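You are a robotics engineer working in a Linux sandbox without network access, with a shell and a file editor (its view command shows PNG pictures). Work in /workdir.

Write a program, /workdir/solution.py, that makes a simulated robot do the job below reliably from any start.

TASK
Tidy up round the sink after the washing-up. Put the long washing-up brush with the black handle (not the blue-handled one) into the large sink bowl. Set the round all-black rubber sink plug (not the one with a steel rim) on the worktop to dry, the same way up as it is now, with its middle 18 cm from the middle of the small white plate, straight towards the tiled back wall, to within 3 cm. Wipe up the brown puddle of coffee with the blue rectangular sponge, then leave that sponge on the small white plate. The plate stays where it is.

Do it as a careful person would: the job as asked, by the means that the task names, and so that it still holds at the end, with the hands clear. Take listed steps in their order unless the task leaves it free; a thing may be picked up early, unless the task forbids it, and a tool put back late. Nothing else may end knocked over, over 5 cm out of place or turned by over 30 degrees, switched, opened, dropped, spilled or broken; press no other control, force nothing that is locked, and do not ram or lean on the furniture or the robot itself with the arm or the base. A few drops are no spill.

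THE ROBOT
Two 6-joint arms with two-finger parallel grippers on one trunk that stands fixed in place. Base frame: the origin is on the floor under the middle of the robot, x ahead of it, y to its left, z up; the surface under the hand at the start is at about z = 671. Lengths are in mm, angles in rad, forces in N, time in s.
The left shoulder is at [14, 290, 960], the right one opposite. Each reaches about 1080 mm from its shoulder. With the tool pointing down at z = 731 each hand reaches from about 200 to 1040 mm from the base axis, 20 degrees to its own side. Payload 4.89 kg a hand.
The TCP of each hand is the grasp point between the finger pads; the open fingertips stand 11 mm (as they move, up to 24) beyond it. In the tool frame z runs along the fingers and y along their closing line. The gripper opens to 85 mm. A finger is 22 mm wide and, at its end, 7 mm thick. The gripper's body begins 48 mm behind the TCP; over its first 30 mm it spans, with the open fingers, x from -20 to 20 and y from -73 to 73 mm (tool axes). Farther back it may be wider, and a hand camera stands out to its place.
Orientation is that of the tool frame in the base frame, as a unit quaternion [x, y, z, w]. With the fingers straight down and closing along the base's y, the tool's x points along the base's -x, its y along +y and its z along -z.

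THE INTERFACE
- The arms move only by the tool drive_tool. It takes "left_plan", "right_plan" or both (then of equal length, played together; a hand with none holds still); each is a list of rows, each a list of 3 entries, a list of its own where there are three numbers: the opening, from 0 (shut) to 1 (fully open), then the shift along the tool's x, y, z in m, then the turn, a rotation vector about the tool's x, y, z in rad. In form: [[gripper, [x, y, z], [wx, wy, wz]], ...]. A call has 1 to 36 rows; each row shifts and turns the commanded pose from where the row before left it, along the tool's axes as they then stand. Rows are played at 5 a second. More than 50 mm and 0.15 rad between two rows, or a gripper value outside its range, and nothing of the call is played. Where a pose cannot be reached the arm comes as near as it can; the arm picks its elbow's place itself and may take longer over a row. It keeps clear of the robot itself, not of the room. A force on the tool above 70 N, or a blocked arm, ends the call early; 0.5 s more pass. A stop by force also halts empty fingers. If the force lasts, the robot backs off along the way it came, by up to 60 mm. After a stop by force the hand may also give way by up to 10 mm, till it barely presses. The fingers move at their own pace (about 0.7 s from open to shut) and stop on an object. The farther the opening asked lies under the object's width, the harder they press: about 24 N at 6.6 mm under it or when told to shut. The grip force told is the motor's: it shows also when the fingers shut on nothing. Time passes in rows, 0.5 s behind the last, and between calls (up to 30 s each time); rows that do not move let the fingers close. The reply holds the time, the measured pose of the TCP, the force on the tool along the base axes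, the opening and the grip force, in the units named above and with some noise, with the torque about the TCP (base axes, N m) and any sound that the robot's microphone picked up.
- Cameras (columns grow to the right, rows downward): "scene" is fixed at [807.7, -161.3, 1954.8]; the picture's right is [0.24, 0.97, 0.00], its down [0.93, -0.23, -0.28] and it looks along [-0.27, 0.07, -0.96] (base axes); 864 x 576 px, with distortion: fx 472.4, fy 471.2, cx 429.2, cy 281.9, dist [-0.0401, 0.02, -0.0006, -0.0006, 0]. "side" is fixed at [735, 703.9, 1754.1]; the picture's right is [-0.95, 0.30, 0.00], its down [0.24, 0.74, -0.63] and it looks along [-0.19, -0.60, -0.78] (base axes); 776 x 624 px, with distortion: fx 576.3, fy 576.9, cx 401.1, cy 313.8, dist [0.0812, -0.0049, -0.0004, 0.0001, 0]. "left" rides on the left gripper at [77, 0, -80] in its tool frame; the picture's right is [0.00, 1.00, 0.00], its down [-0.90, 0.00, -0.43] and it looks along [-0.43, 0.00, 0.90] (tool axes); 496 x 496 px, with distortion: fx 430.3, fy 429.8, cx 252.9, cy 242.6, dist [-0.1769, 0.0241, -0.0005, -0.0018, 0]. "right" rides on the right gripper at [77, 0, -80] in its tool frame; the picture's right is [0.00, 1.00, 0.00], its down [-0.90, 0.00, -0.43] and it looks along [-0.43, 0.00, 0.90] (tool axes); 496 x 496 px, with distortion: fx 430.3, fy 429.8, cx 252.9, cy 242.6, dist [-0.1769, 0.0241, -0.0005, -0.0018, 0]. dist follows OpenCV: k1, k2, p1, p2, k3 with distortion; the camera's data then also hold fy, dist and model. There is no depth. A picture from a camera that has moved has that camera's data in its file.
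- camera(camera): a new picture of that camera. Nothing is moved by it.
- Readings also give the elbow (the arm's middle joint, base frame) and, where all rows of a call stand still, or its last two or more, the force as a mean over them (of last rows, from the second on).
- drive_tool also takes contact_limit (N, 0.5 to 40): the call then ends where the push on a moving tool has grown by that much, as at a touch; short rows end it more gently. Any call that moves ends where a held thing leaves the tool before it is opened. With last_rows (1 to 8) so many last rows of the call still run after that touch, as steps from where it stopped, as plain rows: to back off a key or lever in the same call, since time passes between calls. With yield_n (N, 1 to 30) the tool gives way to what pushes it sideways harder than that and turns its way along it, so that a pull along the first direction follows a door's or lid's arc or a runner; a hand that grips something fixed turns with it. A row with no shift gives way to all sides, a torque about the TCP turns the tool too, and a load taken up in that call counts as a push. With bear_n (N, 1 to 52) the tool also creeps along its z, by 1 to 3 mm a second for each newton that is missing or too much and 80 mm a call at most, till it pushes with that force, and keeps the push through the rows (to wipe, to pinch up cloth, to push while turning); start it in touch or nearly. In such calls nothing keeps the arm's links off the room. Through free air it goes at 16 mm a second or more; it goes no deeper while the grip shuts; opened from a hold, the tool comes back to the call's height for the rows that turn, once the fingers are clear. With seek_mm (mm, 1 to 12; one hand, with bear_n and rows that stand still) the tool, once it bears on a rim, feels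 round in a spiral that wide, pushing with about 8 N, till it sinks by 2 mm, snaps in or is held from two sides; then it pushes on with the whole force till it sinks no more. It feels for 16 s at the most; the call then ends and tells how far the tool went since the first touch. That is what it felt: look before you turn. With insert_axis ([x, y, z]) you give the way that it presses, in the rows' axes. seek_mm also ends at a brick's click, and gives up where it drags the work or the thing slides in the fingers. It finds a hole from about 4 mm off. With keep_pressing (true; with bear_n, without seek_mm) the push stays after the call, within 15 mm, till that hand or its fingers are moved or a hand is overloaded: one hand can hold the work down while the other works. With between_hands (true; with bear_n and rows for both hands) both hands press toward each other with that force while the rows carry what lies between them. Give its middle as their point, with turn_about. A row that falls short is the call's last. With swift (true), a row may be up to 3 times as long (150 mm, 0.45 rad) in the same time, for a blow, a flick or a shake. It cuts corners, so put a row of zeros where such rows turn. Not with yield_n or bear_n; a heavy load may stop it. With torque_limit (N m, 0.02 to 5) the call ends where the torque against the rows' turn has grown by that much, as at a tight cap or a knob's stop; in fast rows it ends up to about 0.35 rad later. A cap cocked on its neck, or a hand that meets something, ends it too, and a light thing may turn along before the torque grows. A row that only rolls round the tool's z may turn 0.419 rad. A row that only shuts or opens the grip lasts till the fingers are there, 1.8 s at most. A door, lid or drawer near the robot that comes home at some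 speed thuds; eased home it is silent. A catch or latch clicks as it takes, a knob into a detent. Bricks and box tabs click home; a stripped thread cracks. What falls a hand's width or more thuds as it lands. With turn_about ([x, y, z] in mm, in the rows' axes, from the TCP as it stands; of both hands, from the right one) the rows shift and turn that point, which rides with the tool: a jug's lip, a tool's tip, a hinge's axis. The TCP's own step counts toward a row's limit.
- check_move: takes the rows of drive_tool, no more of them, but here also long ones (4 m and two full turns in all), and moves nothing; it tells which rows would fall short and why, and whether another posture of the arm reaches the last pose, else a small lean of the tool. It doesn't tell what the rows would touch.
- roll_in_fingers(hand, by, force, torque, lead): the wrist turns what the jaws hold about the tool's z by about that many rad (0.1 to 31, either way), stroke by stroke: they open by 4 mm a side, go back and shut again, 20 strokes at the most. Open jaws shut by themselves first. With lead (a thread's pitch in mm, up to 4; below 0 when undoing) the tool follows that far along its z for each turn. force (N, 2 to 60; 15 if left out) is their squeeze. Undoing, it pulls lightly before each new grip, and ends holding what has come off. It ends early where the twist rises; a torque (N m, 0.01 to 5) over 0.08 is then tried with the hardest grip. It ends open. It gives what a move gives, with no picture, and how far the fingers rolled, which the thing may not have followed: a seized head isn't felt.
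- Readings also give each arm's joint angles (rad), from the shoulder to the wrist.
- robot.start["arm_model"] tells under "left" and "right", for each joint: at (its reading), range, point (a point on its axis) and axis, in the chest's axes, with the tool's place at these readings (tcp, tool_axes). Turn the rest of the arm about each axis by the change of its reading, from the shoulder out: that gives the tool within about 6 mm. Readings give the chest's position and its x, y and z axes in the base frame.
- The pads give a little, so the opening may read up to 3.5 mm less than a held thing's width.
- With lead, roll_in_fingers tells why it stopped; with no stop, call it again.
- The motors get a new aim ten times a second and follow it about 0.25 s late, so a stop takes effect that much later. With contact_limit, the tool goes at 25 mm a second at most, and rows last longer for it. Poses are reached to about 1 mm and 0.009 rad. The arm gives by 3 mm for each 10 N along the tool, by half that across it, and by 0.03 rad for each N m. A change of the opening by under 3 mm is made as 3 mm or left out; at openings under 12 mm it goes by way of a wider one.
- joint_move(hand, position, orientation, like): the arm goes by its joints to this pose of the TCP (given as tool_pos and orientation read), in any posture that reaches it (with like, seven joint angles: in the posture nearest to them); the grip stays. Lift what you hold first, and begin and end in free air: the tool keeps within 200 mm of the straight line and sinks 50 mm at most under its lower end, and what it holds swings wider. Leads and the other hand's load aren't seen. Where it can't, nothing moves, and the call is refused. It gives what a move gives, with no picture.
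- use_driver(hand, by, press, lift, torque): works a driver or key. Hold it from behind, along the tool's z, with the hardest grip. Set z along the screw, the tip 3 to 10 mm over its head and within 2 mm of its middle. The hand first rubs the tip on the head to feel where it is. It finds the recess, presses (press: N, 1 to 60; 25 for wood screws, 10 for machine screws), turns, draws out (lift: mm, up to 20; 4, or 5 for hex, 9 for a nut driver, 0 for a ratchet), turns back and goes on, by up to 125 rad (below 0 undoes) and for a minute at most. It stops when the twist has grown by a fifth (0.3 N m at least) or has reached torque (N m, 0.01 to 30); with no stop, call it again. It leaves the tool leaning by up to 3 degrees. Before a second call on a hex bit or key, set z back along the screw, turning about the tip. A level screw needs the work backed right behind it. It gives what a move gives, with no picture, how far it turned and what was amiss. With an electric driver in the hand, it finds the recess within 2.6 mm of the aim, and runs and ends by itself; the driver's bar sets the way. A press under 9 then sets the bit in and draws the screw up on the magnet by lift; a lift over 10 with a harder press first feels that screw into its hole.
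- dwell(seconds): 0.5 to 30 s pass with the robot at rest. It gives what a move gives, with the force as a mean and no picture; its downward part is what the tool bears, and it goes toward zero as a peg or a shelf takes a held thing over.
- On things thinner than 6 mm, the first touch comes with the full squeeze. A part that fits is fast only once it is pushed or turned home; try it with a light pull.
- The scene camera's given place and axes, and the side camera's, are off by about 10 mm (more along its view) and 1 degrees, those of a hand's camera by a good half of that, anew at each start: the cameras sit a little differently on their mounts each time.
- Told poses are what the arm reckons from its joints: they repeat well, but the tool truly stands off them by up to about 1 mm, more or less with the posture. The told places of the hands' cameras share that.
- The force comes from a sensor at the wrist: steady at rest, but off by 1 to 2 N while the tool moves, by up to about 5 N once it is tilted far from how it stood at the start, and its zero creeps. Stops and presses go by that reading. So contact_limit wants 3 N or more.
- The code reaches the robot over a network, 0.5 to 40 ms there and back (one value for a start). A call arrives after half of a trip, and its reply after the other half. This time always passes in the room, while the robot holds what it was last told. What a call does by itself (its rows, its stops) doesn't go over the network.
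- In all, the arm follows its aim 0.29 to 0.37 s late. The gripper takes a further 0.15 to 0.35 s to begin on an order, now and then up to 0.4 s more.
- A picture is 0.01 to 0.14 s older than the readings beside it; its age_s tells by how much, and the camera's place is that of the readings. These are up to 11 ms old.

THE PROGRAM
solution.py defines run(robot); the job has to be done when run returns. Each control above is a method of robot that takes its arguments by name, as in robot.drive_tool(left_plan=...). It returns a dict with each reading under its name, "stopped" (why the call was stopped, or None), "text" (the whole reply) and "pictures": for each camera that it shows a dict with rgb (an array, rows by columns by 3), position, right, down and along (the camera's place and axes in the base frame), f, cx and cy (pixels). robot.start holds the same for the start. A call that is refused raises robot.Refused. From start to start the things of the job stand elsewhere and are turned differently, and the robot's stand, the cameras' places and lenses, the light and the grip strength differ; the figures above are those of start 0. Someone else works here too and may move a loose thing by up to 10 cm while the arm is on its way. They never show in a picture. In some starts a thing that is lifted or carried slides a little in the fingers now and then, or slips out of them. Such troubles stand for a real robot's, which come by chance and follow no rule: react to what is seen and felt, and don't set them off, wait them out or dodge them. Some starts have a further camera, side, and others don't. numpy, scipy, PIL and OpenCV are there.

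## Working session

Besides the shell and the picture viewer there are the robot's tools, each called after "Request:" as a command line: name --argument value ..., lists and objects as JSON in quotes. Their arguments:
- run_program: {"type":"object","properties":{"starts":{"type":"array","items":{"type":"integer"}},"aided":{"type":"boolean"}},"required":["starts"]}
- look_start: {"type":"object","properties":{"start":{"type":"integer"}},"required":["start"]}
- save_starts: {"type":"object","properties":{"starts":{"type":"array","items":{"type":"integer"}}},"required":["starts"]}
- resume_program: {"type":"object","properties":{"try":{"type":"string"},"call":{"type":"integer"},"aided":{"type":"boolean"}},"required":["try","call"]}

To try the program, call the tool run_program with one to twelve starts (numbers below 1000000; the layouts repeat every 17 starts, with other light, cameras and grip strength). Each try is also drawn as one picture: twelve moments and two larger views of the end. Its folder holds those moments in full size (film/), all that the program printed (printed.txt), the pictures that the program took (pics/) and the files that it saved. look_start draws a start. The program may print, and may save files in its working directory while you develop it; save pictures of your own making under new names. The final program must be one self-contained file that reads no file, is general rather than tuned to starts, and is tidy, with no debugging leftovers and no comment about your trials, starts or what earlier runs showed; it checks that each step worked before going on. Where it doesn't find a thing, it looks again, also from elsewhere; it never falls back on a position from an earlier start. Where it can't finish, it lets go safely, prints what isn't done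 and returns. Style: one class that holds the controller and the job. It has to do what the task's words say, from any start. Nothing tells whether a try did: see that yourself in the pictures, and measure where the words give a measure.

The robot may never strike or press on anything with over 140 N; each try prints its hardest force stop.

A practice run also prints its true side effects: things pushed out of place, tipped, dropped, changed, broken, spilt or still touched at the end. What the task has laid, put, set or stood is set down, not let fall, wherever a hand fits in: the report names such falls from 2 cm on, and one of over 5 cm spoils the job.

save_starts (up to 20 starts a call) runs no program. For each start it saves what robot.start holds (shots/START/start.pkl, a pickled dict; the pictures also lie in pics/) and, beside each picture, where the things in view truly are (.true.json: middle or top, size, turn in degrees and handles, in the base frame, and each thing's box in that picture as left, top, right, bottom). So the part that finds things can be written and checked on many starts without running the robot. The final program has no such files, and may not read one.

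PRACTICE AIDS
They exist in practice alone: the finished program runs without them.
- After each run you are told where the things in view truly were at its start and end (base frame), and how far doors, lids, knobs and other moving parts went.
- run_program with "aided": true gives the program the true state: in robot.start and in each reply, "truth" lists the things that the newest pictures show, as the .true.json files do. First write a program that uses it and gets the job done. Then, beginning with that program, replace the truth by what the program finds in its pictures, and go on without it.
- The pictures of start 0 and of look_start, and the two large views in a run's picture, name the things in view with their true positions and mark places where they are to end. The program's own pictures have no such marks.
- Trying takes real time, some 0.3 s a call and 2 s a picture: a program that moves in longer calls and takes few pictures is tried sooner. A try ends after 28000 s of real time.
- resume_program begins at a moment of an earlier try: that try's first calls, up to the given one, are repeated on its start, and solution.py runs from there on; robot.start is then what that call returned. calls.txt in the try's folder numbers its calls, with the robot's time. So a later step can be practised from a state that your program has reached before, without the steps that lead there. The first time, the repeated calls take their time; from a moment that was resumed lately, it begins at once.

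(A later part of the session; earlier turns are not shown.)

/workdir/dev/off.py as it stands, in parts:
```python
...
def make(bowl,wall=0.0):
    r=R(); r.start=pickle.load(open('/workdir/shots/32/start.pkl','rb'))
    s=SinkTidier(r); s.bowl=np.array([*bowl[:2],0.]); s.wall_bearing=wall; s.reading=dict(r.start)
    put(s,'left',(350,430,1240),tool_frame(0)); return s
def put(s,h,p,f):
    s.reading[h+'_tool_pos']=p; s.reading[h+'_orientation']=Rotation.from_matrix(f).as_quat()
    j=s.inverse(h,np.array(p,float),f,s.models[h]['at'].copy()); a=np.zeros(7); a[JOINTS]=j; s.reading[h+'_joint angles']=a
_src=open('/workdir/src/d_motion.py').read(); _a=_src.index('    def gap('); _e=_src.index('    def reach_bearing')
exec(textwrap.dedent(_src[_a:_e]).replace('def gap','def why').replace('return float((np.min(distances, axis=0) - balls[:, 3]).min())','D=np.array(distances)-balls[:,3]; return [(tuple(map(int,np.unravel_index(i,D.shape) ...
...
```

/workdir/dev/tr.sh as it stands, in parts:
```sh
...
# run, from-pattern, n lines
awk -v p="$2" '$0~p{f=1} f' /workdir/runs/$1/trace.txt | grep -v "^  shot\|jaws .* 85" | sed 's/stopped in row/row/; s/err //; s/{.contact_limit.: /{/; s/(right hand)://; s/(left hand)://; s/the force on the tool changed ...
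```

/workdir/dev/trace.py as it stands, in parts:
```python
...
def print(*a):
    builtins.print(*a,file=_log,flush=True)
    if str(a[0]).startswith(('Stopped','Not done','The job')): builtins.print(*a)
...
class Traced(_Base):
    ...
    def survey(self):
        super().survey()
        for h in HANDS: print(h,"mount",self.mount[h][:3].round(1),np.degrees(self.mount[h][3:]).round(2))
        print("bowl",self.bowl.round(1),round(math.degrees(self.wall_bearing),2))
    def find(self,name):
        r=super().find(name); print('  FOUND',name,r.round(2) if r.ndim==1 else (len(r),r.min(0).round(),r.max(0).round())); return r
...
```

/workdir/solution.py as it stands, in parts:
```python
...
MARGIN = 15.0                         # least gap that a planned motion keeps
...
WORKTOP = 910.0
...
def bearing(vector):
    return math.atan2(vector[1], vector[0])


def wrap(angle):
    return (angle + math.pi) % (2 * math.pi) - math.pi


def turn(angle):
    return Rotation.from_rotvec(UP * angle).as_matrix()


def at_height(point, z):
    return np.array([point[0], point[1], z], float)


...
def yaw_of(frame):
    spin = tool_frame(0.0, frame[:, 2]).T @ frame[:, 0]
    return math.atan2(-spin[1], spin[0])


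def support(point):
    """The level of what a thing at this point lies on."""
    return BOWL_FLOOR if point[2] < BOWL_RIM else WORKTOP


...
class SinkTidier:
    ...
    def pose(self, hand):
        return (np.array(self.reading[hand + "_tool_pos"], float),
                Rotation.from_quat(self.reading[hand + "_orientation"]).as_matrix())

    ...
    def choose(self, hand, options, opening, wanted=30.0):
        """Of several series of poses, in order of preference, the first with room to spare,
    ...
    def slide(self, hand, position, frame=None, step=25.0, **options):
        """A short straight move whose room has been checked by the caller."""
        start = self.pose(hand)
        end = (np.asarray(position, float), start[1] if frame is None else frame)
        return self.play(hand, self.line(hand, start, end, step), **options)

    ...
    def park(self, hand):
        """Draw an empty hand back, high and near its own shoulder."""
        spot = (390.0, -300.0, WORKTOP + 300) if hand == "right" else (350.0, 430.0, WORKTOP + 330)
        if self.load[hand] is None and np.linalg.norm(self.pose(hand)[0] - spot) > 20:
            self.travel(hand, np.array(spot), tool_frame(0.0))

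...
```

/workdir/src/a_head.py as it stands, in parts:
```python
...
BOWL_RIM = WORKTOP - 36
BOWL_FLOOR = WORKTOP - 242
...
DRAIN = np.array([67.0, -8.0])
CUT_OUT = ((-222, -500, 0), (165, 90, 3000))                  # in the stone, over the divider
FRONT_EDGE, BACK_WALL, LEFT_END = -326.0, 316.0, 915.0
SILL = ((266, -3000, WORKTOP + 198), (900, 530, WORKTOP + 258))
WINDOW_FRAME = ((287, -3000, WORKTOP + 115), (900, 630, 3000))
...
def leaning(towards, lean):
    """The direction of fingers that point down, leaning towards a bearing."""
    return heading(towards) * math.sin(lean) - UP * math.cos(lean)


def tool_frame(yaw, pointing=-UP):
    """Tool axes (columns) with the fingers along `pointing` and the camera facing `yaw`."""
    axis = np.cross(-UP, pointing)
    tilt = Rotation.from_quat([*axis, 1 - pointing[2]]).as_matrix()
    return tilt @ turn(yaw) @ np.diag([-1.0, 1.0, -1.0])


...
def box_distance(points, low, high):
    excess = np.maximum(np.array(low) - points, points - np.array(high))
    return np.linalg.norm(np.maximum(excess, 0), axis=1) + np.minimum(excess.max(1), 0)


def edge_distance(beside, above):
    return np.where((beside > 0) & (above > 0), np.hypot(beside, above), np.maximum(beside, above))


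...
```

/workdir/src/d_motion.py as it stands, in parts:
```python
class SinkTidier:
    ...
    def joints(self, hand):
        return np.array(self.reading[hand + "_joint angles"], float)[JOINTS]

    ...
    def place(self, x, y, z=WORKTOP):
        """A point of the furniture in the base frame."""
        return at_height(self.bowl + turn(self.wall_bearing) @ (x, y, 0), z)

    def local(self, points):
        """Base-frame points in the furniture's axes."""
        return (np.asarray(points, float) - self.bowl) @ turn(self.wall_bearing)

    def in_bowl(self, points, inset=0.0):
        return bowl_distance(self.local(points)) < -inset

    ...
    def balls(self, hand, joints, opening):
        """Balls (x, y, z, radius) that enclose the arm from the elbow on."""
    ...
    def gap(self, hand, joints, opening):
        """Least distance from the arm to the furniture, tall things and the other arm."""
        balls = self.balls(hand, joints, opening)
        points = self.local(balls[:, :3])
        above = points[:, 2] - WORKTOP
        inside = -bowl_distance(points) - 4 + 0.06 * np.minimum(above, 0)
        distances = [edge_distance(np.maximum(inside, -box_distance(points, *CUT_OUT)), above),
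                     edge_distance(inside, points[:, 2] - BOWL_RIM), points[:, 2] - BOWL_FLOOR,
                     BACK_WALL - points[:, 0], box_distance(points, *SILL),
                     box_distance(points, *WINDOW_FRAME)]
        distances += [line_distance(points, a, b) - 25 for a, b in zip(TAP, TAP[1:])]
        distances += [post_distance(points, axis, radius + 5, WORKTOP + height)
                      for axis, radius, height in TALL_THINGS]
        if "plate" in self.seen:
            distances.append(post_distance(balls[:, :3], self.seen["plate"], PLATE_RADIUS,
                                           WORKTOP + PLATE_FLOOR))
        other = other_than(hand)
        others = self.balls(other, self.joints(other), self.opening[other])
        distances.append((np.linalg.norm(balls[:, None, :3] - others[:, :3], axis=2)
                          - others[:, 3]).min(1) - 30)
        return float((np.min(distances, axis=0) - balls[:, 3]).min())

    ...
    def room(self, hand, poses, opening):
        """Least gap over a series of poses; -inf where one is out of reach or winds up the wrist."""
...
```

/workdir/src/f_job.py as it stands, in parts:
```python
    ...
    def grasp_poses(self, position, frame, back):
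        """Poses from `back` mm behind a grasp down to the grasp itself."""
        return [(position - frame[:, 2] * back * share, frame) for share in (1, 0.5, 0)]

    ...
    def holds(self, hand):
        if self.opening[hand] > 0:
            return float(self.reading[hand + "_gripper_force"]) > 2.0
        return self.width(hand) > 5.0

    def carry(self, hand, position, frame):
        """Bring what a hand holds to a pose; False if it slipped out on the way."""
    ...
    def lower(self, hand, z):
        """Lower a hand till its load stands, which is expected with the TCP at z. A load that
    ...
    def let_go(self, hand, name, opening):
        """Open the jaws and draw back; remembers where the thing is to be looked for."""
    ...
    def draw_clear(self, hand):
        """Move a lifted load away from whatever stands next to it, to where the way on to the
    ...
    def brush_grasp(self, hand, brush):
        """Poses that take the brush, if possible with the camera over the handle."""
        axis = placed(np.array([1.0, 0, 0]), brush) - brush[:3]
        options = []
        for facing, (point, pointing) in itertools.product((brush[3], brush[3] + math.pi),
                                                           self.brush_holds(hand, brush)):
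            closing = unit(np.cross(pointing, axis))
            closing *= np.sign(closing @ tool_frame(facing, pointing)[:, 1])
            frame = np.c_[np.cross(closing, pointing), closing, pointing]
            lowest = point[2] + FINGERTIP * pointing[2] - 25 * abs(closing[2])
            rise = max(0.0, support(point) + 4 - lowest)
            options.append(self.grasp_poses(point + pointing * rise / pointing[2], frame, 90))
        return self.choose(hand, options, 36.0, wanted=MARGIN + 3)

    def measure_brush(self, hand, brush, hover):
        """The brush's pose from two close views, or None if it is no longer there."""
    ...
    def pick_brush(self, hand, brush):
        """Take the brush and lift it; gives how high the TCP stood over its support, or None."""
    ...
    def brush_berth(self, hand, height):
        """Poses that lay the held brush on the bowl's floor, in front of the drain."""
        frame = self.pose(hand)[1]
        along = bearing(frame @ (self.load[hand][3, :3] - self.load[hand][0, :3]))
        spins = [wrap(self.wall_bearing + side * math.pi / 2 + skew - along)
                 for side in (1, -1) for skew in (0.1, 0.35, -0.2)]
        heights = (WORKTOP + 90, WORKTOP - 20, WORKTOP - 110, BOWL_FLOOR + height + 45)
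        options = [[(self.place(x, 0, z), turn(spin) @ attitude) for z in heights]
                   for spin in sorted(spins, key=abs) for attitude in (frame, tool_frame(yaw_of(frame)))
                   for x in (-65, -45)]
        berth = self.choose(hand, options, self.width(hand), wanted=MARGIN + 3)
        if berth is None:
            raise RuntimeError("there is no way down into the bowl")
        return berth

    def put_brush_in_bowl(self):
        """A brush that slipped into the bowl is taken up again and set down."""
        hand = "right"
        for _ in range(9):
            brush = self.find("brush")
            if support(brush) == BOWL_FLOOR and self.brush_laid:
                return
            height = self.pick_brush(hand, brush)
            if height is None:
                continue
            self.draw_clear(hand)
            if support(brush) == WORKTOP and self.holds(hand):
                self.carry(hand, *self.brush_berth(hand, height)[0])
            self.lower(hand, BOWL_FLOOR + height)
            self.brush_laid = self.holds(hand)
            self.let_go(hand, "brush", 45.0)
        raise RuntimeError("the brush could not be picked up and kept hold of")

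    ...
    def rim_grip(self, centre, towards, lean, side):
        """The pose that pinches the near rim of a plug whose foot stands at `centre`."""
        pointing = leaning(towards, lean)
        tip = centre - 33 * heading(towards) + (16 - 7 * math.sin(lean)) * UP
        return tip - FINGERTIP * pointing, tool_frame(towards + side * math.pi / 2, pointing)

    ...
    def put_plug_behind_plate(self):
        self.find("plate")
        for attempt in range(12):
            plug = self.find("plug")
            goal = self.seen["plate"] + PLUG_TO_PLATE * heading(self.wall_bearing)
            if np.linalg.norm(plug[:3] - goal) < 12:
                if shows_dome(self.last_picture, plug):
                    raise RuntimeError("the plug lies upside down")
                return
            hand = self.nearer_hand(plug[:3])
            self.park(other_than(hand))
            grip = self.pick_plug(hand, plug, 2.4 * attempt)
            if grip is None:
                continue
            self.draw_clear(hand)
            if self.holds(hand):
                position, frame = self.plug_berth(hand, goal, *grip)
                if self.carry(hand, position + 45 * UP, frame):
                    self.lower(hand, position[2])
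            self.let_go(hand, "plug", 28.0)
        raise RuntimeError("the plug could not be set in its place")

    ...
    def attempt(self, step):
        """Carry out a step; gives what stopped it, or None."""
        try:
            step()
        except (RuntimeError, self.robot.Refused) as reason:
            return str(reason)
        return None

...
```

```bash
cd /workdir; grep -E "RESULT|TROUBLE" runs/016_*/trace.txt | cut -c6-; for s in 17 18 20 21; do echo == $s; tac runs/016_start$s/trace.txt | awk '/INJECTED/{print; exit} {print}' | tac | grep -v "^  shot\|jaws .* 85" | sed 's/stopped in row/row/; s/err //; s/{.contact_limit.: /{/; s/(right hand)://; s/the force on the tool changed.*/force/;s/  */ /g' | cut -c1-140 | head -24; done
```

```text
016_start17/trace.txt:RESULT 0 None 40
016_start17/trace.txt:RESULT 1 None 34
016_start17/trace.txt:RESULT 2 None 36
016_start17/trace.txt:RESULT 3 None 56
016_start17/trace.txt:RESULT 4 None 36
016_start17/trace.txt:RESULT 5 None 40
016_start18/trace.txt:RESULT 0 None 36
016_start18/trace.txt:RESULT 1 None 36
016_start18/trace.txt:RESULT 2 None 37
016_start18/trace.txt:RESULT 3 None 66
016_start18/trace.txt:RESULT 4 None 35
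016_start18/trace.txt:RESULT 5 None 33
016_start19/trace.txt:RESULT 0 None 86
016_start19/trace.txt:RESULT 1 None 56
016_start19/trace.txt:RESULT 2 None 38
016_start19/trace.txt:RESULT 3 None 42
016_start19/trace.txt:RESULT 4 None 53
016_start19/trace.txt:RESULT 5 None 38
016_start20/trace.txt:RESULT 0 None 63
016_start20/trace.txt:RESULT 1 None 37
016_start20/trace.txt:RESULT 2 None 37
016_start20/trace.txt:  TROUBLE rounds the brush is out of reach
016_start21/trace.txt:RESULT 0 None 37
016_start21/trace.txt:RESULT 1 None 41
016_start21/trace.txt:RESULT 2 None 37
016_start21/trace.txt:RESULT 3 None 33
016_start21/trace.txt:RESULT 4 None 36
016_start21/trace.txt:RESULT 5 None 38
016_start32/trace.txt:RESULT 0 None 38
016_start32/trace.txt:RESULT 1 None 34
016_start32/trace.txt:RESULT 2 None 38
016_start32/trace.txt:RESULT 3 None 36
016_start32/trace.txt:  TROUBLE put_brush_in_bowl the brush could not be picked up and kept hold of
016_start32/trace.txt:RESULT 4 the brush could not be picked up and kept hold of 177
== 17
 INJECTED drop [ 671. -292. 999.]
 jaws right 45.0 -> 44.8 0.0
 441.9 r n=17 to [ 610 -292 1048] [0. 0. 0.6] yaw 0 w 84.7 0.0 F [0.7, 0.3, 0.1] gap 107 
 TRUTH dish brush [602.0, -337.0, 678.0] -9.0 166 [634.0, 721.0] t 441.9
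 FOUND brush [ 6.5566e+02 -3.5534e+02 6.9055e+02 2.6600e+00 1.5000e-01]
 jaws right 48.0 -> 48.1 0.1
 451.5 r n=25 to [ 604 -339 752] [-0.5 0.7 -0.7] yaw 153 w 48.1 0.0 F [0.6, -0.4, 0.1] gap 65 
 455.9 r n=20 to [ 604 -327 673] [-0.1 -0.6 13.1] yaw 153 w 48.1 0.0 F [1.4, -0.1, 1.1] gap 13 {4} STOP row 19 force
 456.8 r n=1 to [ 604 -328 689] [-0.6 -0.2 -0.5] yaw 153 w 48.1 0.1 F [0.3, -0.6, -0.3] gap 15 
 jaws right 0.0 -> 13.7 29.7
 459.8 r n=4 to [ 604 -330 729] [-0.8 0.7 -0.2] yaw 153 w 13.7 29.8 F [1.2, -0.3, -1.3] gap -4 
 TRUTH dish brush [601.0, -339.0, 718.0] -8.0 166 [674.0, 761.0] t 459.8
 461.6 r n=4 to [ 668 -291 754] [-0.2 0.4 0.4] yaw 153 w 13.7 29.8 F [0.9, 0.1, -0.7] gap 22 
 TRUTH dish brush [666.0, -299.0, 743.0] -8.0 166 [699.0, 786.0] t 461.6
 466.0 r n=22 to [ 668 -290 669] [ 1.1 -0.5 18.8] yaw 153 w 13.7 29.7 F [0.8, 0.3, 0.5] gap -45 {4} STOP row 19 force
 TRUTH dish brush [666.0, -300.0, 677.0] -8.0 167 [639.0, 716.0] t 466.0
 jaws right 45.0 -> 45.1 0.1
 468.8 r n=3 to [ 669 -301 757] [-0.5 0.4 -0.1] yaw 153 w 45.1 0.1 F [1.0, 0.1, -0.8] gap 79 
 476.0 r n=25 to [ 608 -291 1048] [-0.9 0.6 0.3] yaw 0 w 85.1 0.0 F [0.1, -0.3, -0.2] gap 111 
 FOUND brush [ 7.1326e+02 -3.1471e+02 6.9196e+02 2.6800e+00 2.0000e-02]
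RESULT 5 None 40
== 18
 INJECTED drop [ 644. -251. 1029.]
 jaws right 45.0 -> 45.1 0.0
 457.4 r n=17 to [ 583 -251 1048] [-0.4 0.7 0.8] yaw 0 w 85.0 0.0 F [0.2, 0.3, -0.7] gap 157 
 TRUTH dish brush [636.0, -308.0, 687.0] 35.0 111 [621.0, 753.0] t 457.4
 FOUND brush [ 6.8079e+02 -2.7758e+02 6.9352e+02 3.5200e+00 1.7000e-01]
 jaws right 48.0 -> 47.9 0.1
 463.5 r n=9 to [ 634 -306 753] [-0.8 -1. -0.2] yaw 22 w 48.3 0.0 F [-0.2, 0.3, -0.2] gap 78 
 467.8 r n=20 to [ 626 -298 673] [ 2.2 -1.8 13. ] yaw 22 w 47.9 0.1 F [-0.5, 0.7, 0.8] gap 15 {4} STOP row 19 force
 468.7 r n=1 to [ 628 -300 689] [-0.5 0.2 0.1] yaw 21 w 48.3 0.0 F [-0.2, 0.0, -0.9] gap 18 
 jaws right 0.0 -> 11.9 24.6
 471.8 r n=4 to [ 629 -300 730] [ 0.1 -0.2 -0.3] yaw 21 w 11.9 24.9 F [0.2, -0.1, -1.6] gap -4 
 TRUTH dish brush [638.0, -310.0, 727.0] 38.0 111 [661.0, 793.0] t 471.8
 473.5 r n=4 to [ 690 -256 754] [-0.2 0.7 0.2] yaw 21 w 11.9 24.9 F [0.1, 0.0, -1.2] gap 21 
 TRUTH dish brush [698.0, -265.0, 752.0] 38.0 111 [686.0, 818.0] t 473.5
 477.9 r n=22 to [ 689 -256 670] [-0.4 0.2 19.8] yaw 21 w 11.9 25.1 F [0.1, 0.3, -0.6] gap -44 {4} STOP row 19 force
 TRUTH dish brush [698.0, -264.0, 687.0] 38.0 111 [617.0, 758.0] t 477.9
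 jaws right 45.0 -> 44.8 0.1
 480.6 r n=3 to [ 696 -263 759] [-0.7 -0. -0. ] yaw 21 w 44.8 0.0 F [-0.1, 0.4, -0.9] gap 87 
 484.6 r n=9 to [ 628 -255 1048] [-0.5 -1.2 -0.1] yaw 0 w 84.7 0.1 F [0.0, 0.0, -0.4] gap 116 
 FOUND brush [ 7.3872e+02 -2.3276e+02 7.0200e+02 3.5700e+00 1.6000e-01]
RESULT 5 None 33
== 20
 INJECTED drop [ 585. -304. 1002.]
 jaws right 45.0 -> 44.8 0.2
 237.8 r n=17 to [ 524 -304 1048] [-0.2 -0.3 0.3] yaw 0 w 84.7 0.0 F [-0.2, 0.4, -0.4] gap 136 
 FOUND brush [ 6.5383e+02 -4.0126e+02 6.8208e+02 1.4900e+00 -2.0000e-01]
 jaws right 48.0 -> 47.7 0.0
 246.3 r n=18 to [ 651 -401 740] [-1.6 0.5 -0.3] yaw 84 w 47.7 0.2 F [-0.7, 0.7, 0.6] gap 72 
 250.5 r n=21 to [ 651 -443 672] [ 0.3 9.5 16.9] yaw 84 w 47.7 0.3 F [-0.6, 0.8, 1.5] gap 20 {4} STOP row 18 force
 251.4 r n=1 to [ 651 -432 691] [-0.5 0.9 -0.3] yaw 84 w 47.7 0.0 F [-0.7, 0.5, 0.0] gap 22 
 jaws right 0.0 -> 28.1 28.2
 255.0 r n=4 to [ 651 -427 731] [ 0.2 -0.3 -0.2] yaw 85 w 28.1 28.9 F [-0.6, 0.9, -1.1] gap -5 
 TRUTH dish brush [652.0, -341.0, 712.0] -77.0 172 [674.0, 750.0] t 255.0
 256.8 r n=4 to [ 611 -364 756] [ 0.1 0.2 -0.1] yaw 84 w 28.1 28.7 F [-0.5, 0.5, -0.8] gap 12 
 TRUTH dish brush [612.0, -278.0, 737.0] -77.0 172 [699.0, 775.0] t 256.8
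 261.0 r n=22 to [ 611 -364 671] [ 0.1 -0.8 22.3] yaw 85 w 28.1 28.9 F [-0.6, 1.0, -0.6] gap -41 {4} STOP row 18 force
 TRUTH dish brush [612.0, -278.0, 682.0] -77.0 171 [645.0, 719.0] t 261.0
 jaws right 45.0 -> 44.8 0.1
 263.5 r n=3 to [ 611 -328 754] [-0.5 -0. -0.3] yaw 84 w 44.8 0.0 F [-0.8, 0.9, -0.3] gap 85 
 269.3 r n=18 to [ 550 -364 1048] [-0.6 1.5 0. ] yaw 0 w 84.7 0.1 F [-0.6, 0.4, -0.8] gap 110 
 FOUND brush [ 6.1235e+02 -3.3398e+02 6.8702e+02 1.4200e+00 -2.1000e-01]
RESULT 2 None 37
 273.4 r n=2 to [ 551 -334 1067] [-0.1 -0.2 -0.3] yaw 0 w 84.7 0.1 F [-0.5, 0.1, -0.4] gap 112 
 FOUND brush [ 6.1527e+02 -3.3466e+02 6.7800e+02 1.3900e+00 -3.0000e-01]
 TROUBLE rounds the brush is out of reach
== 21
 INJECTED drop [ 704. -215. 1008.]
 jaws right 45.0 -> 44.8 0.1
 438.1 r n=17 to [ 643 -215 1048] [ 0.5 -0.2 -0.6] yaw -1 w 84.8 0.1 F [0.4, 0.1, -0.6] gap 76 
 TRUTH dish brush [694.0, -272.0, 683.0] -82.0 83 [595.0, 770.0] t 438.1
 FOUND brush [ 7.0002e+02 -3.2469e+02 6.9055e+02 1.8800e+00 4.0000e-02]
 jaws right 48.0 -> 47.6 0.0
 446.7 r n=20 to [ 711 -334 748] [0.5 0.8 0.3] yaw 109 w 47.6 0.0 F [0.0, 0.2, 0.6] gap 56 
 451.1 r n=21 to [ 711 -362 673] [ 0.7 6.4 15.2] yaw 109 w 47.6 0.1 F [0.1, 0.4, 1.3] gap 17 {4} STOP row 19 force
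 451.9 r n=1 to [ 711 -354 691] [ 0.1 -0. 0.5] yaw 109 w 47.6 0.0 F [0.7, 0.4, 0.6] gap 20 
 jaws right 0.0 -> 28.4 19.4
 455.7 r n=4 to [ 712 -351 732] [-0.4 -0. -0.8] yaw 109 w 28.4 19.3 F [0.3, 0.9, -0.7] gap -6 
 TRUTH dish brush [690.0, -270.0, 713.0] -81.0 85 [639.0, 786.0] t 455.7
 457.5 r n=4 to [ 648 -311 756] [ 0.3 -0.5 -0.3] yaw 109 w 28.4 19.9 F [0.6, 0.6, -0.5] gap 12 
 TRUTH dish brush [627.0, -230.0, 736.0] -80.0 86 [665.0, 806.0] t 457.5
 461.9 r n=21 to [ 649 -311 672] [-0.7 -0.1 16.7] yaw 109 w 28.1 19.9 F [0.2, 0.7, 1.6] gap -47 {4} STOP row 19 force
 TRUTH dish brush [627.0, -230.0, 684.0] -81.0 84 [591.0, 778.0] t 461.9
 jaws right 45.0 -> 45.2 0.1
 464.4 r n=3 to [ 648 -287 754] [-0.4 0. 0.3] yaw 109 w 45.2 0.1 F [0.5, 0.4, -0.2] gap 83 
 470.6 r n=20 to [ 587 -310 1048] [-0.1 -0.7 -0.6] yaw -1 w 85.2 0.0 F [0.0, 1.0, -0.1] gap 107 
 FOUND brush [ 6.3498e+02 -2.8751e+02 6.9059e+02 1.8800e+00 -1.0000e-02]
RESULT 5 None 38
```

```bash
cd /workdir; grep -nE "gap -|gap [0-9] |STOP" runs/016_start32/trace.txt | sed 's/stopped in row/row/; s/err //; s/{.contact_limit.: /{/; s/(right hand)://; s/  */ /g' | cut -c1-200
```

```text
46: 58.9 r n=4 to [865 -93 992] [ 0.1 -0.7 -0.6] yaw 104 w 12.8 26.4 F [-0.4, 2.4, -0.9] gap -16 
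61: 84.9 r n=21 to [ 676 -320 675] [ 4.1 3.5 16.5] yaw 76 w 48.3 0.0 F [0.8, -1.3, 1.8] gap 18 {4} STOP row 19 the force on the tool changed by as much as was asked; the commanded pose now 
64: 88.6 r n=4 to [ 682 -313 734] [ 0.7 -0.6 -0.4] yaw 76 w 28.2 26.1 F [1.3, -0.9, -0.9] gap -5 
66: 90.2 r n=4 to [ 649 -247 758] [-0.2 0.1 0. ] yaw 76 w 28.2 27.0 F [1.2, -1.9, -0.7] gap 2 
68: 94.6 r n=22 to [ 649 -246 674] [ 0.7 0.2 18.3] yaw 76 w 28.2 26.6 F [1.1, -1.8, 1.1] gap -45 {4} STOP row 19 the force on the tool changed by as much as was asked; the commanded pose now 
83: 118.9 r n=21 to [ 638 -256 673] [ 6.5 0.5 13.9] yaw 68 w 47.7 0.2 F [0.2, -0.7, 1.1] gap 16 {4} STOP row 21 the arm was blocked (forearm on something outside); the commanded pose is now 
86: 123.0 r n=4 to [ 646 -258 730] [-0.3 -0.5 -0.8] yaw 68 w 28.2 27.1 F [0.2, 0.2, -0.4] gap -6 
88: 124.6 r n=4 to [ 574 -237 754] [ 0.1 0.4 -0.4] yaw 68 w 28.2 26.9 F [-0.5, -0.5, -0.9] gap 1 
90: 126.8 r n=8 to [ 632 -212 800] [ 1.2 -6.9 3. ] yaw 103 w 30.4 26.9 F [-1.1, -19.7, 4.3] gap -30 
107: 152.7 r n=20 to [ 586 -231 674] [ 1.6 -2.3 12.5] yaw 63 w 48.3 0.1 F [-0.5, 0.0, 1.2] gap 14 {4} STOP row 19 the force on the tool changed by as much as was asked; the commanded pose now 
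110: 156.9 r n=4 to [ 589 -235 729] [-0.4 0.2 -1. ] yaw 63 w 13.4 26.7 F [-0.6, -0.2, -0.8] gap -5 
114: 163.0 r n=22 to [ 656 -200 669] [-0.5 0.2 19. ] yaw 63 w 13.4 27.3 F [-0.5, 0.2, 0.7] gap -44 {4} STOP row 19 the force on the tool changed by as much as was asked; the commanded pose now 
128: 184.8 r n=20 to [ 629 -233 673] [ 1.2 -0.6 12. ] yaw 67 w 48.0 0.1 F [-0.9, 0.3, 1.6] gap 15 {4} STOP row 20 the force on the tool changed by as much as was asked; the commanded pose now 
131: 188.4 r n=4 to [ 631 -234 728] [ 0.2 -0.2 -0.7] yaw 68 w 14.4 26.6 F [0.1, -1.1, -0.5] gap -5 
149: 219.8 r n=20 to [ 725 -296 677] [ 0.2 4.9 12.5] yaw 148 w 48.0 0.0 F [1.3, -0.9, 2.5] gap 15 {4} STOP row 19 the force on the tool changed by as much as was asked; the commanded pose now 
152: 223.9 r n=4 to [ 724 -287 733] [-0.1 0.1 0. ] yaw 148 w 28.2 26.8 F [1.5, -1.9, -0.2] gap -5 
156: 230.2 r n=22 to [ 665 -240 673] [ 0.6 0.1 17.5] yaw 148 w 28.5 26.6 F [0.5, -0.9, 1.0] gap -45 {4} STOP row 20 the force on the tool changed by as much as was asked; the commanded pose now 
176: 269.0 r n=20 to [ 583 -194 673] [-1.2 -1.2 14.2] yaw 147 w 48.0 0.0 F [0.1, 0.1, 1.4] gap 15 {4} STOP row 18 the force on the tool changed by as much as was asked; the commanded pose now 
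179: 272.6 r n=4 to [ 581 -198 730] [ 0.5 -0. 0.2] yaw 147 w 15.7 26.7 F [-0.7, -0.5, -0.5] gap -4 
200: 304.3 r n=20 to [ 734 -287 671] [-0.6 2.6 14.6] yaw 110 w 48.0 0.1 F [1.1, -1.2, 1.6] gap 11 {4} STOP row 18 the force on the tool changed by as much as was asked; the commanded pose now 
203: 307.9 r n=4 to [ 734 -284 729] [-0.3 0.4 -0.2] yaw 111 w 27.5 26.5 F [0.7, -1.5, -0.5] gap -4 
205: 309.7 r n=4 to [ 663 -257 754] [-0.1 0.1 0.4] yaw 111 w 27.5 26.5 F [1.2, -1.4, -0.8] gap 9 
207: 314.1 r n=22 to [ 663 -257 669] [ 0.3 -0.4 18.2] yaw 111 w 27.5 27.2 F [0.5, -0.6, 0.9] gap -44 {4} STOP row 20 the force on the tool changed by as much as was asked; the commanded pose now 
222: 338.8 r n=20 to [ 636 -177 674] [-1.3 0.4 12.5] yaw 108 w 48.0 0.0 F [1.6, -0.2, 1.7] gap 14 {4} STOP row 19 the force on the tool changed by as much as was asked; the commanded pose now 
225: 342.4 r n=4 to [ 632 -177 729] [ 0.6 -0.1 -1. ] yaw 108 w 15.7 22.0 F [0.1, 0.5, -0.5] gap -5 
244: 370.9 r n=20 to [ 647 -257 674] [ 5.2 -0.1 42.2] yaw 20 w 48.0 0.1 F [-0.5, -0.1, 0.4] gap 35 {4} STOP row 17 the arm was blocked (forearm on something outside); the commanded pose is now 
255: 389.6 r n=20 to [ 648 -263 674] [ 6.5 -4.6 33. ] yaw 20 w 48.3 0.0 F [-0.9, -0.3, 0.9] gap 25 {4} STOP row 16 the arm was blocked (forearm on something outside); the commanded pose is now 
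266: 408.7 r n=21 to [ 647 -264 674] [ 4.7 -4.3 33.7] yaw 20 w 48.0 0.0 F [-0.1, -0.2, 0.0] gap 25 {4} STOP row 17 the arm was blocked (forearm on something outside); the commanded pose is now 
277: 429.0 r n=20 to [ 647 -264 674] [ 4.5 -2.4 44. ] yaw 21 w 48.3 0.0 F [-0.3, -0.1, 0.2] gap 37 {4} STOP row 16 the arm was blocked (forearm on something outside); the commanded pose is now 
288: 448.9 r n=20 to [ 646 -264 674] [ 5.3 -1.9 44.1] yaw 20 w 48.3 0.1 F [-0.4, -0.2, 0.3] gap 37 {4} STOP row 16 the arm was blocked (forearm on something outside); the commanded pose is now 
299: 467.9 r n=20 to [ 647 -263 674] [ 3.7 -3.9 32.5] yaw 20 w 48.0 0.1 F [-0.6, -0.1, 0.2] gap 25 {4} STOP row 16 the arm was blocked (forearm on something outside); the commanded pose is now 
310: 487.1 r n=21 to [ 641 -265 674] [ 5.5 -4.4 32.5] yaw 21 w 48.3 0.1 F [-2.0, -0.6, 2.5] gap 25 {4} STOP row 17 the arm was blocked (forearm on something outside); the commanded pose is now 
321: 506.8 r n=20 to [ 641 -264 674] [ 5. -1.9 43.8] yaw 20 w 48.0 0.1 F [-0.4, 0.4, 0.2] gap 37 {4} STOP row 16 the arm was blocked (forearm on something outside); the commanded pose is now 
332: 526.1 r n=20 to [ 641 -264 674] [ 5.6 -0.9 44.4] yaw 20 w 48.0 0.0 F [-0.6, -0.6, 0.1] gap 37 {4} STOP row 16 the arm was blocked (forearm on something outside); the commanded pose is now 
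```

```bash
cd /workdir; sed -n 1,3p runs/016_start32/calls.txt | cut -c1-400; grep -n "blocked" runs/016_start32/calls.txt | head -3 | cut -c1-600; sed -n 238,246p runs/016_start32/trace.txt | cut -c1-330; sed -n 79,84p runs/016_start32/trace.txt | cut -c1-200
```

```text
1 2.4 s drive_tool
2 2.4 s camera
3 6.0 s drive_tool
  359.2 r n=17 to [ 685 -145 1048] err [0.2 0.5 0.3] yaw 0 w 84.8 0.1 F [0.5, 0.1, 0.6] gap 61   
   TRUTH dish brush [659.0, -273.0, 677.0] 40.0 168 [636.0, 719.0] t 359.2
  shot 29 right ['look', 'find']
  FOUND brush [ 7.0170e+02 -2.3808e+02  7.0200e+02  3.5000e+00  2.0000e-02]
  jaws right 48.0 -> 48.0 0.1
  366.4 r n=12 to [ 647 -269  753] err [-1.8  0.3 -0.6] yaw 20 w 48.0 0.0 F [-0.4, 0.3, 0.4] gap 74   
  370.9 r n=20 to [ 647 -257  674] err [ 5.2 -0.1 42.2] yaw 20 w 48.0 0.1 F [-0.5, -0.1, 0.4] gap 35 {'contact_limit': 4} STOP stopped in row 17 (right hand): the arm was blocked (forearm on something outside); the commanded pose is now  
  371.7 r n=1 to [ 653 -258  719] err [-0.3  0.5  0. ] yaw 20 w 48.0 0.0 F [-0.5, 0.1, 0.4] gap 37   
  jaws right 0.0 -> 0.0 22.2
  shot 16 right ['look', 'find']
  FOUND brush [ 6.5249e+02 -2.2442e+02  6.9126e+02  1.1800e+00 -1.4000e-01]
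  jaws right 48.0 -> 47.7 0.0
  114.1 r n=13 to [ 647 -264  753] err [1.2 1.2 0. ] yaw 68 w 47.7 0.1 F [0.0, 0.4, 1.1] gap 41   
  118.9 r n=21 to [ 638 -256  673] err [ 6.5  0.5 13.9] yaw 68 w 47.7 0.2 F [0.2, -0.7, 1.1] gap 16 {'contact_limit': 4} STOP stopped in row 21 (right hand): the arm was blocked (forearm on something 
  119.7 r n=1 to [ 645 -256  690] err [ 0.2 -1.2 -1.2] yaw 68 w 48.0 0.0 F [-0.9, -0.1, 0.5] gap 19   
```

View /workdir/runs/016_start32/film.png

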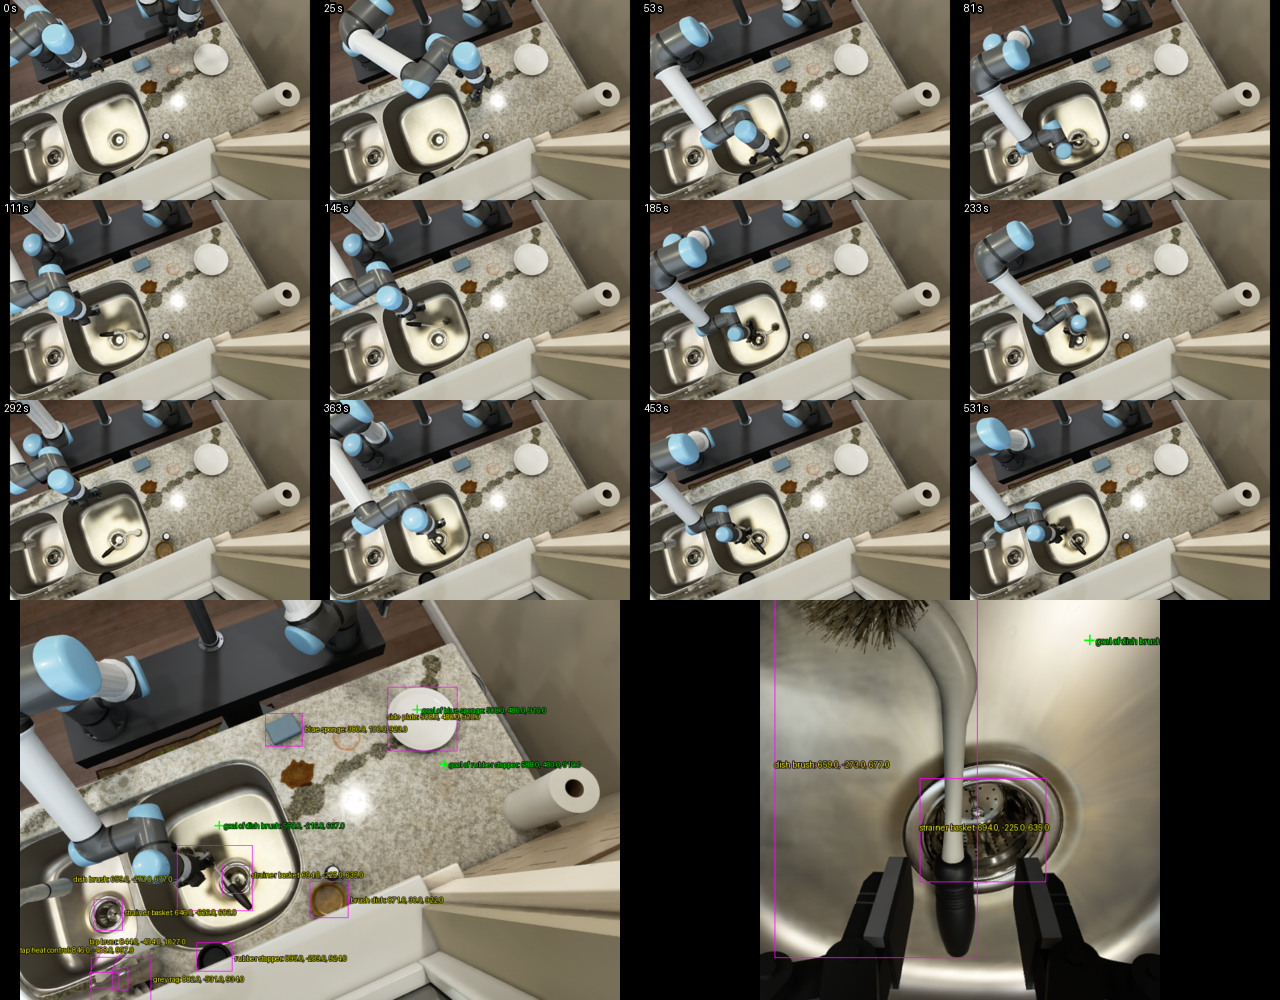

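```bash
cat > /tmp/c.py <<'EOF'
exec(open('/workdir/dev/off.py').read())
s=make((631.9,-212.5))
for p,yaw,b in (((652,-257,716),20,90),((644.5,-255.5,687),68,135),((654,-268,707),20,90)):
    put(s,'right',p,tool_frame(math.radians(yaw),leaning(math.radians(b),0.15)))
    B=s.balls('right',s.joints('right'),48); L=s.local(B[:,:3])
    print(why(s,'right',s.joints('right'),48), L[[10,11,12,13,14]].round().tolist())
    CUT_OUT,old=((0,0,0),(1,1,1)),CUT_OUT; print('  old',why(s,'right',s.joints('right'),48)); CUT_OUT=old
EOF
cd /workdir; python /tmp/c.py
```

```text
[((1, 12), 37), ((1, 11), 37)] [[-101.0, -206.0, 985.0], [-81.0, -206.0, 956.0], [-82.0, -231.0, 956.0], [-81.0, -193.0, 956.0], [-81.0, -155.0, 956.0]]
  old [((0, 12), 1), ((0, 11), 1)]
[((2, 34), 15), ((1, 12), 18)] [[-80.0, -197.0, 967.0], [-60.0, -196.0, 937.0], [-60.0, -221.0, 937.0], [-60.0, -183.0, 937.0], [-61.0, -145.0, 937.0]]
  old [((0, 12), -18), ((0, 11), -12)]
[((1, 11), 28), ((1, 12), 28)] [[-101.0, -215.0, 977.0], [-82.0, -216.0, 947.0], [-82.0, -241.0, 947.0], [-81.0, -203.0, 947.0], [-80.0, -165.0, 947.0]]
  old [((0, 11), -8), ((0, 12), -8)]
```

```bash
cd /workdir; python - <<'EOF'
def sub(f,a,b):
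    s=open(f).read(); assert s.count(a)==1,(f,a,s.count(a)); open(f,'w').write(s.replace(a,b))
sub('src/a_head.py','''CUT_OUT = ((-222, -500, 0), (165, 90, 3000))                  # in the stone, over the divider
''','')
sub('src/d_motion.py','''        distances = [edge_distance(np.maximum(inside, -box_distance(points, *CUT_OUT)), above),
                     edge_distance(inside, points[:, 2] - BOWL_RIM), points[:, 2] - BOWL_FLOOR,
                     BACK_WALL - points[:, 0], box_distance(points, *SILL),
                     box_distance(points, *WINDOW_FRAME)]
''','''        distances = [edge_distance(inside, above), points[:, 2] - BOWL_FLOOR, BACK_WALL - points[:, 0],
                     box_distance(points, *SILL), box_distance(points, *WINDOW_FRAME)]
''')
EOF
cat > /tmp/c.py <<'EOF'
exec(open('/workdir/dev/off.py').read())
for bowl in ((629,-314),(579,-213),(681,-263)):
  s=make(bowl); print(bowl)
  rows={}
  for hand in ('right','left'):
    if hand=='left': put(s,'right',(390,-300,1210),tool_frame(0))
    for x in range(-160,161,40):
        def f(y):
            if not s.in_bowl(s.place(x,y),50): return '.'
            best=-99
            c=s.place(x,y,BOWL_FLOOR)
            for lean in (0.35,0.5,0.15):
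                for t in np.arange(0,6.28,0.45):
                    for side in (1,-1): best=max(best,s.room(hand,s.grasp_poses(*s.rim_grip(c,t,lean,side),70)[::2],28))
            return '%d'%best
        rows.setdefault(x,[]).append(' '.join('%3s'%f(y) for y in range(-160,161,40)))
  for x in rows: print('   |   '.join(rows[x]))
EOF
python /tmp/c.py
```

```text
(629, -314)
  .  13  24  29  29  29  29  29   .   |     .   0  18  24  31  22  12  12   .
  4  24  29  29  35  35  35  35  29   |   -12  10  13  14  13  31  12  21  17
  5  24  29  35  35  35  35  35  32   |   -16   5   6  -6  10  27  11  14   9
 21  27  29  35  35  35  35  35  33   |   -34 -16   7  11  19  18  10  12   5
 20  28  29  35  35  35  35  35  33   |   -51 -26 -15   1   7  10   8   4   4
 20  28  29  35  35  35  35  35  33   |   -99 -52 -27 -16  -2  -3  -6  -2   1
 20  28  29  35  35  35  35  35  32   |   -99 -99 -46 -34 -21 -15  -8  -9  -3
  .  28  29  35  35  35  35  35   .   |     . -99 -99 -58 -47 -21 -17 -16   .
  .  24  29  35  35  35  35  29   .   |     . -99 -99 -88 -57 -49 -20 -22   .
(579, -213)
  .  21  24  29  29  29  29  29   .   |     .  35  35  35  35  29  29  24   .
  5  24  29  29  35  35  35  35  29   |    32  35  35  35  35  29  29  24  15
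  5  24  29  34  35  35  35  35  32   |    33  35  35  35  35  35  29  24  13
  7  24  29  35  35  35  35  35  33   |    33  35  35  35  35  35  29  24  11
  7  24  29  35  35  35  35  35  33   |    33  35  35  35  35  35  29  24  10
  8  24  29  35  35  35  35  35  33   |    32  35  35  35  35  34  29  24   7
  8  24  29  35  35  35  35  35  32   |    24  34  35  35  35  30  29  24   1
  .  24  29  35  35  35  35  35   .   |     .  13  23  27  26  28  19   0   .
  .  24  29  29  35  35  35  29   .   |     .  -3   5  13  15  10   9  -6   .
(681, -263)
  .  18  24  29  29  29  29  29   .   |     .   7  27  32  33  17  29  12   .
  4  24  29  29  35  35  35  35  29   |    -3  15  19  14  12  27   9  18  13
  6  24  29  35  35  35  35  35  32   |   -10  13   9  -6   6  30  21  17   9
 13  24  29  35  35  35  35  35  33   |   -15   0  10  15  21  22   8   8   4
 13  24  29  35  35  35  35  35  33   |   -38 -18   0  10  14  14  10   2   4
 14  24  29  35  35  35  35  35  33   |   -99 -44 -19  -4  -2  -4   1  -3   0
 14  24  29  35  35  35  35  35  32   |   -99 -99 -39 -33 -20 -13 -14 -10  -4
  .  24  29  35  35  35  35  35   .   |     . -99 -71 -54 -44 -24 -19 -17   .
  .  24  29  33  35  35  35  29   .   |     . -99 -99 -99 -74 -47 -23 -22   .
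```

```bash
cd /workdir; python - <<'EOF'
def sub(f,a,b):
    s=open(f).read(); assert s.count(a)==1,(f,a,s.count(a)); open(f,'w').write(s.replace(a,b))
F='src/f_job.py'
sub(F,'''        return self.choose(hand, options, 36.0, wanted=MARGIN + 3)

    def measure_brush''','''        return self.choose(hand, options, 36.0, wanted=MARGIN + (3 if support(brush) == WORKTOP else 10))

    def measure_brush''')
sub(F,'''        frame = self.pose(hand)[1]
        along = bearing(frame @ (self.load[hand][3, :3] - self.load[hand][0, :3]))
        spins = [wrap(self.wall_bearing + side * math.pi / 2 + skew - along)
                 for side in (1, -1) for skew in (0.1, 0.35, -0.2)]
        heights = (WORKTOP + 90, WORKTOP - 20, WORKTOP - 110, BOWL_FLOOR + height + 45)
        options = [[(self.place(x, 0, z), turn(spin) @ attitude) for z in heights]
                   for spin in sorted(spins, key=abs) for attitude in (frame, tool_frame(yaw_of(frame)))
                   for x in (-65, -45)]
''','''        frame, (tail, _, neck, shaft, _) = self.pose(hand)[1], self.load[hand][:, :3]
        spins = [wrap(self.wall_bearing + side * math.pi / 2 + skew - bearing(frame @ (shaft - tail)))
                 for side in (1, -1) for skew in (0.1, 0.35, -0.2)]
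        frames = [turn(spin) @ attitude for spin in sorted(spins, key=abs)
                  for attitude in (frame, tool_frame(yaw_of(frame)))]
        heights = (WORKTOP + 90, WORKTOP - 20, WORKTOP - 110, BOWL_FLOOR + height + 45)
        options = [[(at_height(self.place(x, 0) - frame @ (neck + shaft) / 2, z), frame) for z in heights]
                   for frame in frames for x in (-65, -45)]
''')
sub(F,'''            if support(brush) == WORKTOP and self.holds(hand):
                self.carry''','''            if self.holds(hand):
                self.carry''')
EOF
cat > dev/falls.py <<'EOF'

_B3 = SinkTidier
class Falls(_B3):
    def run(self):
        self.survey(); hand='right'
        y=[t for t in self.last.values() if t['name']=='side plate'][0]['centre']
        mode=MODES[(round(y[0]),round(y[1]))]
        builtins.print('mode',mode)
        h = self.pick_brush(hand, self.find('brush')); self.draw_clear(hand)
        self.carry(hand,*self.brush_berth(hand,h)[0])
        self.slide(hand, at_height(self.pose(hand)[0], 800))
        self.let_go(hand,'brush',45.)
        self.reading = self.robot.dwell(seconds=2.0); print('  INJECTED drop')
        if mode=='repick': print('RESULT',self.attempt(self.put_brush_in_bowl))
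        if mode=='low':
            h = self.pick_brush(hand, self.find('brush')); self.lower(hand, BOWL_FLOOR+h); self.let_go(hand,'brush',45.)
        self.find('brush'); self.park(hand)
MODES={(451,221):'leave',(428,221):'repick',(435,317):'low',(508,480):'leave',(526,400):'repick',(506,431):'low'}
SinkTidier = Falls
EOF
cat src/*.py dev/trace.py dev/falls.py > solution.py
```

```text
(no output)
```

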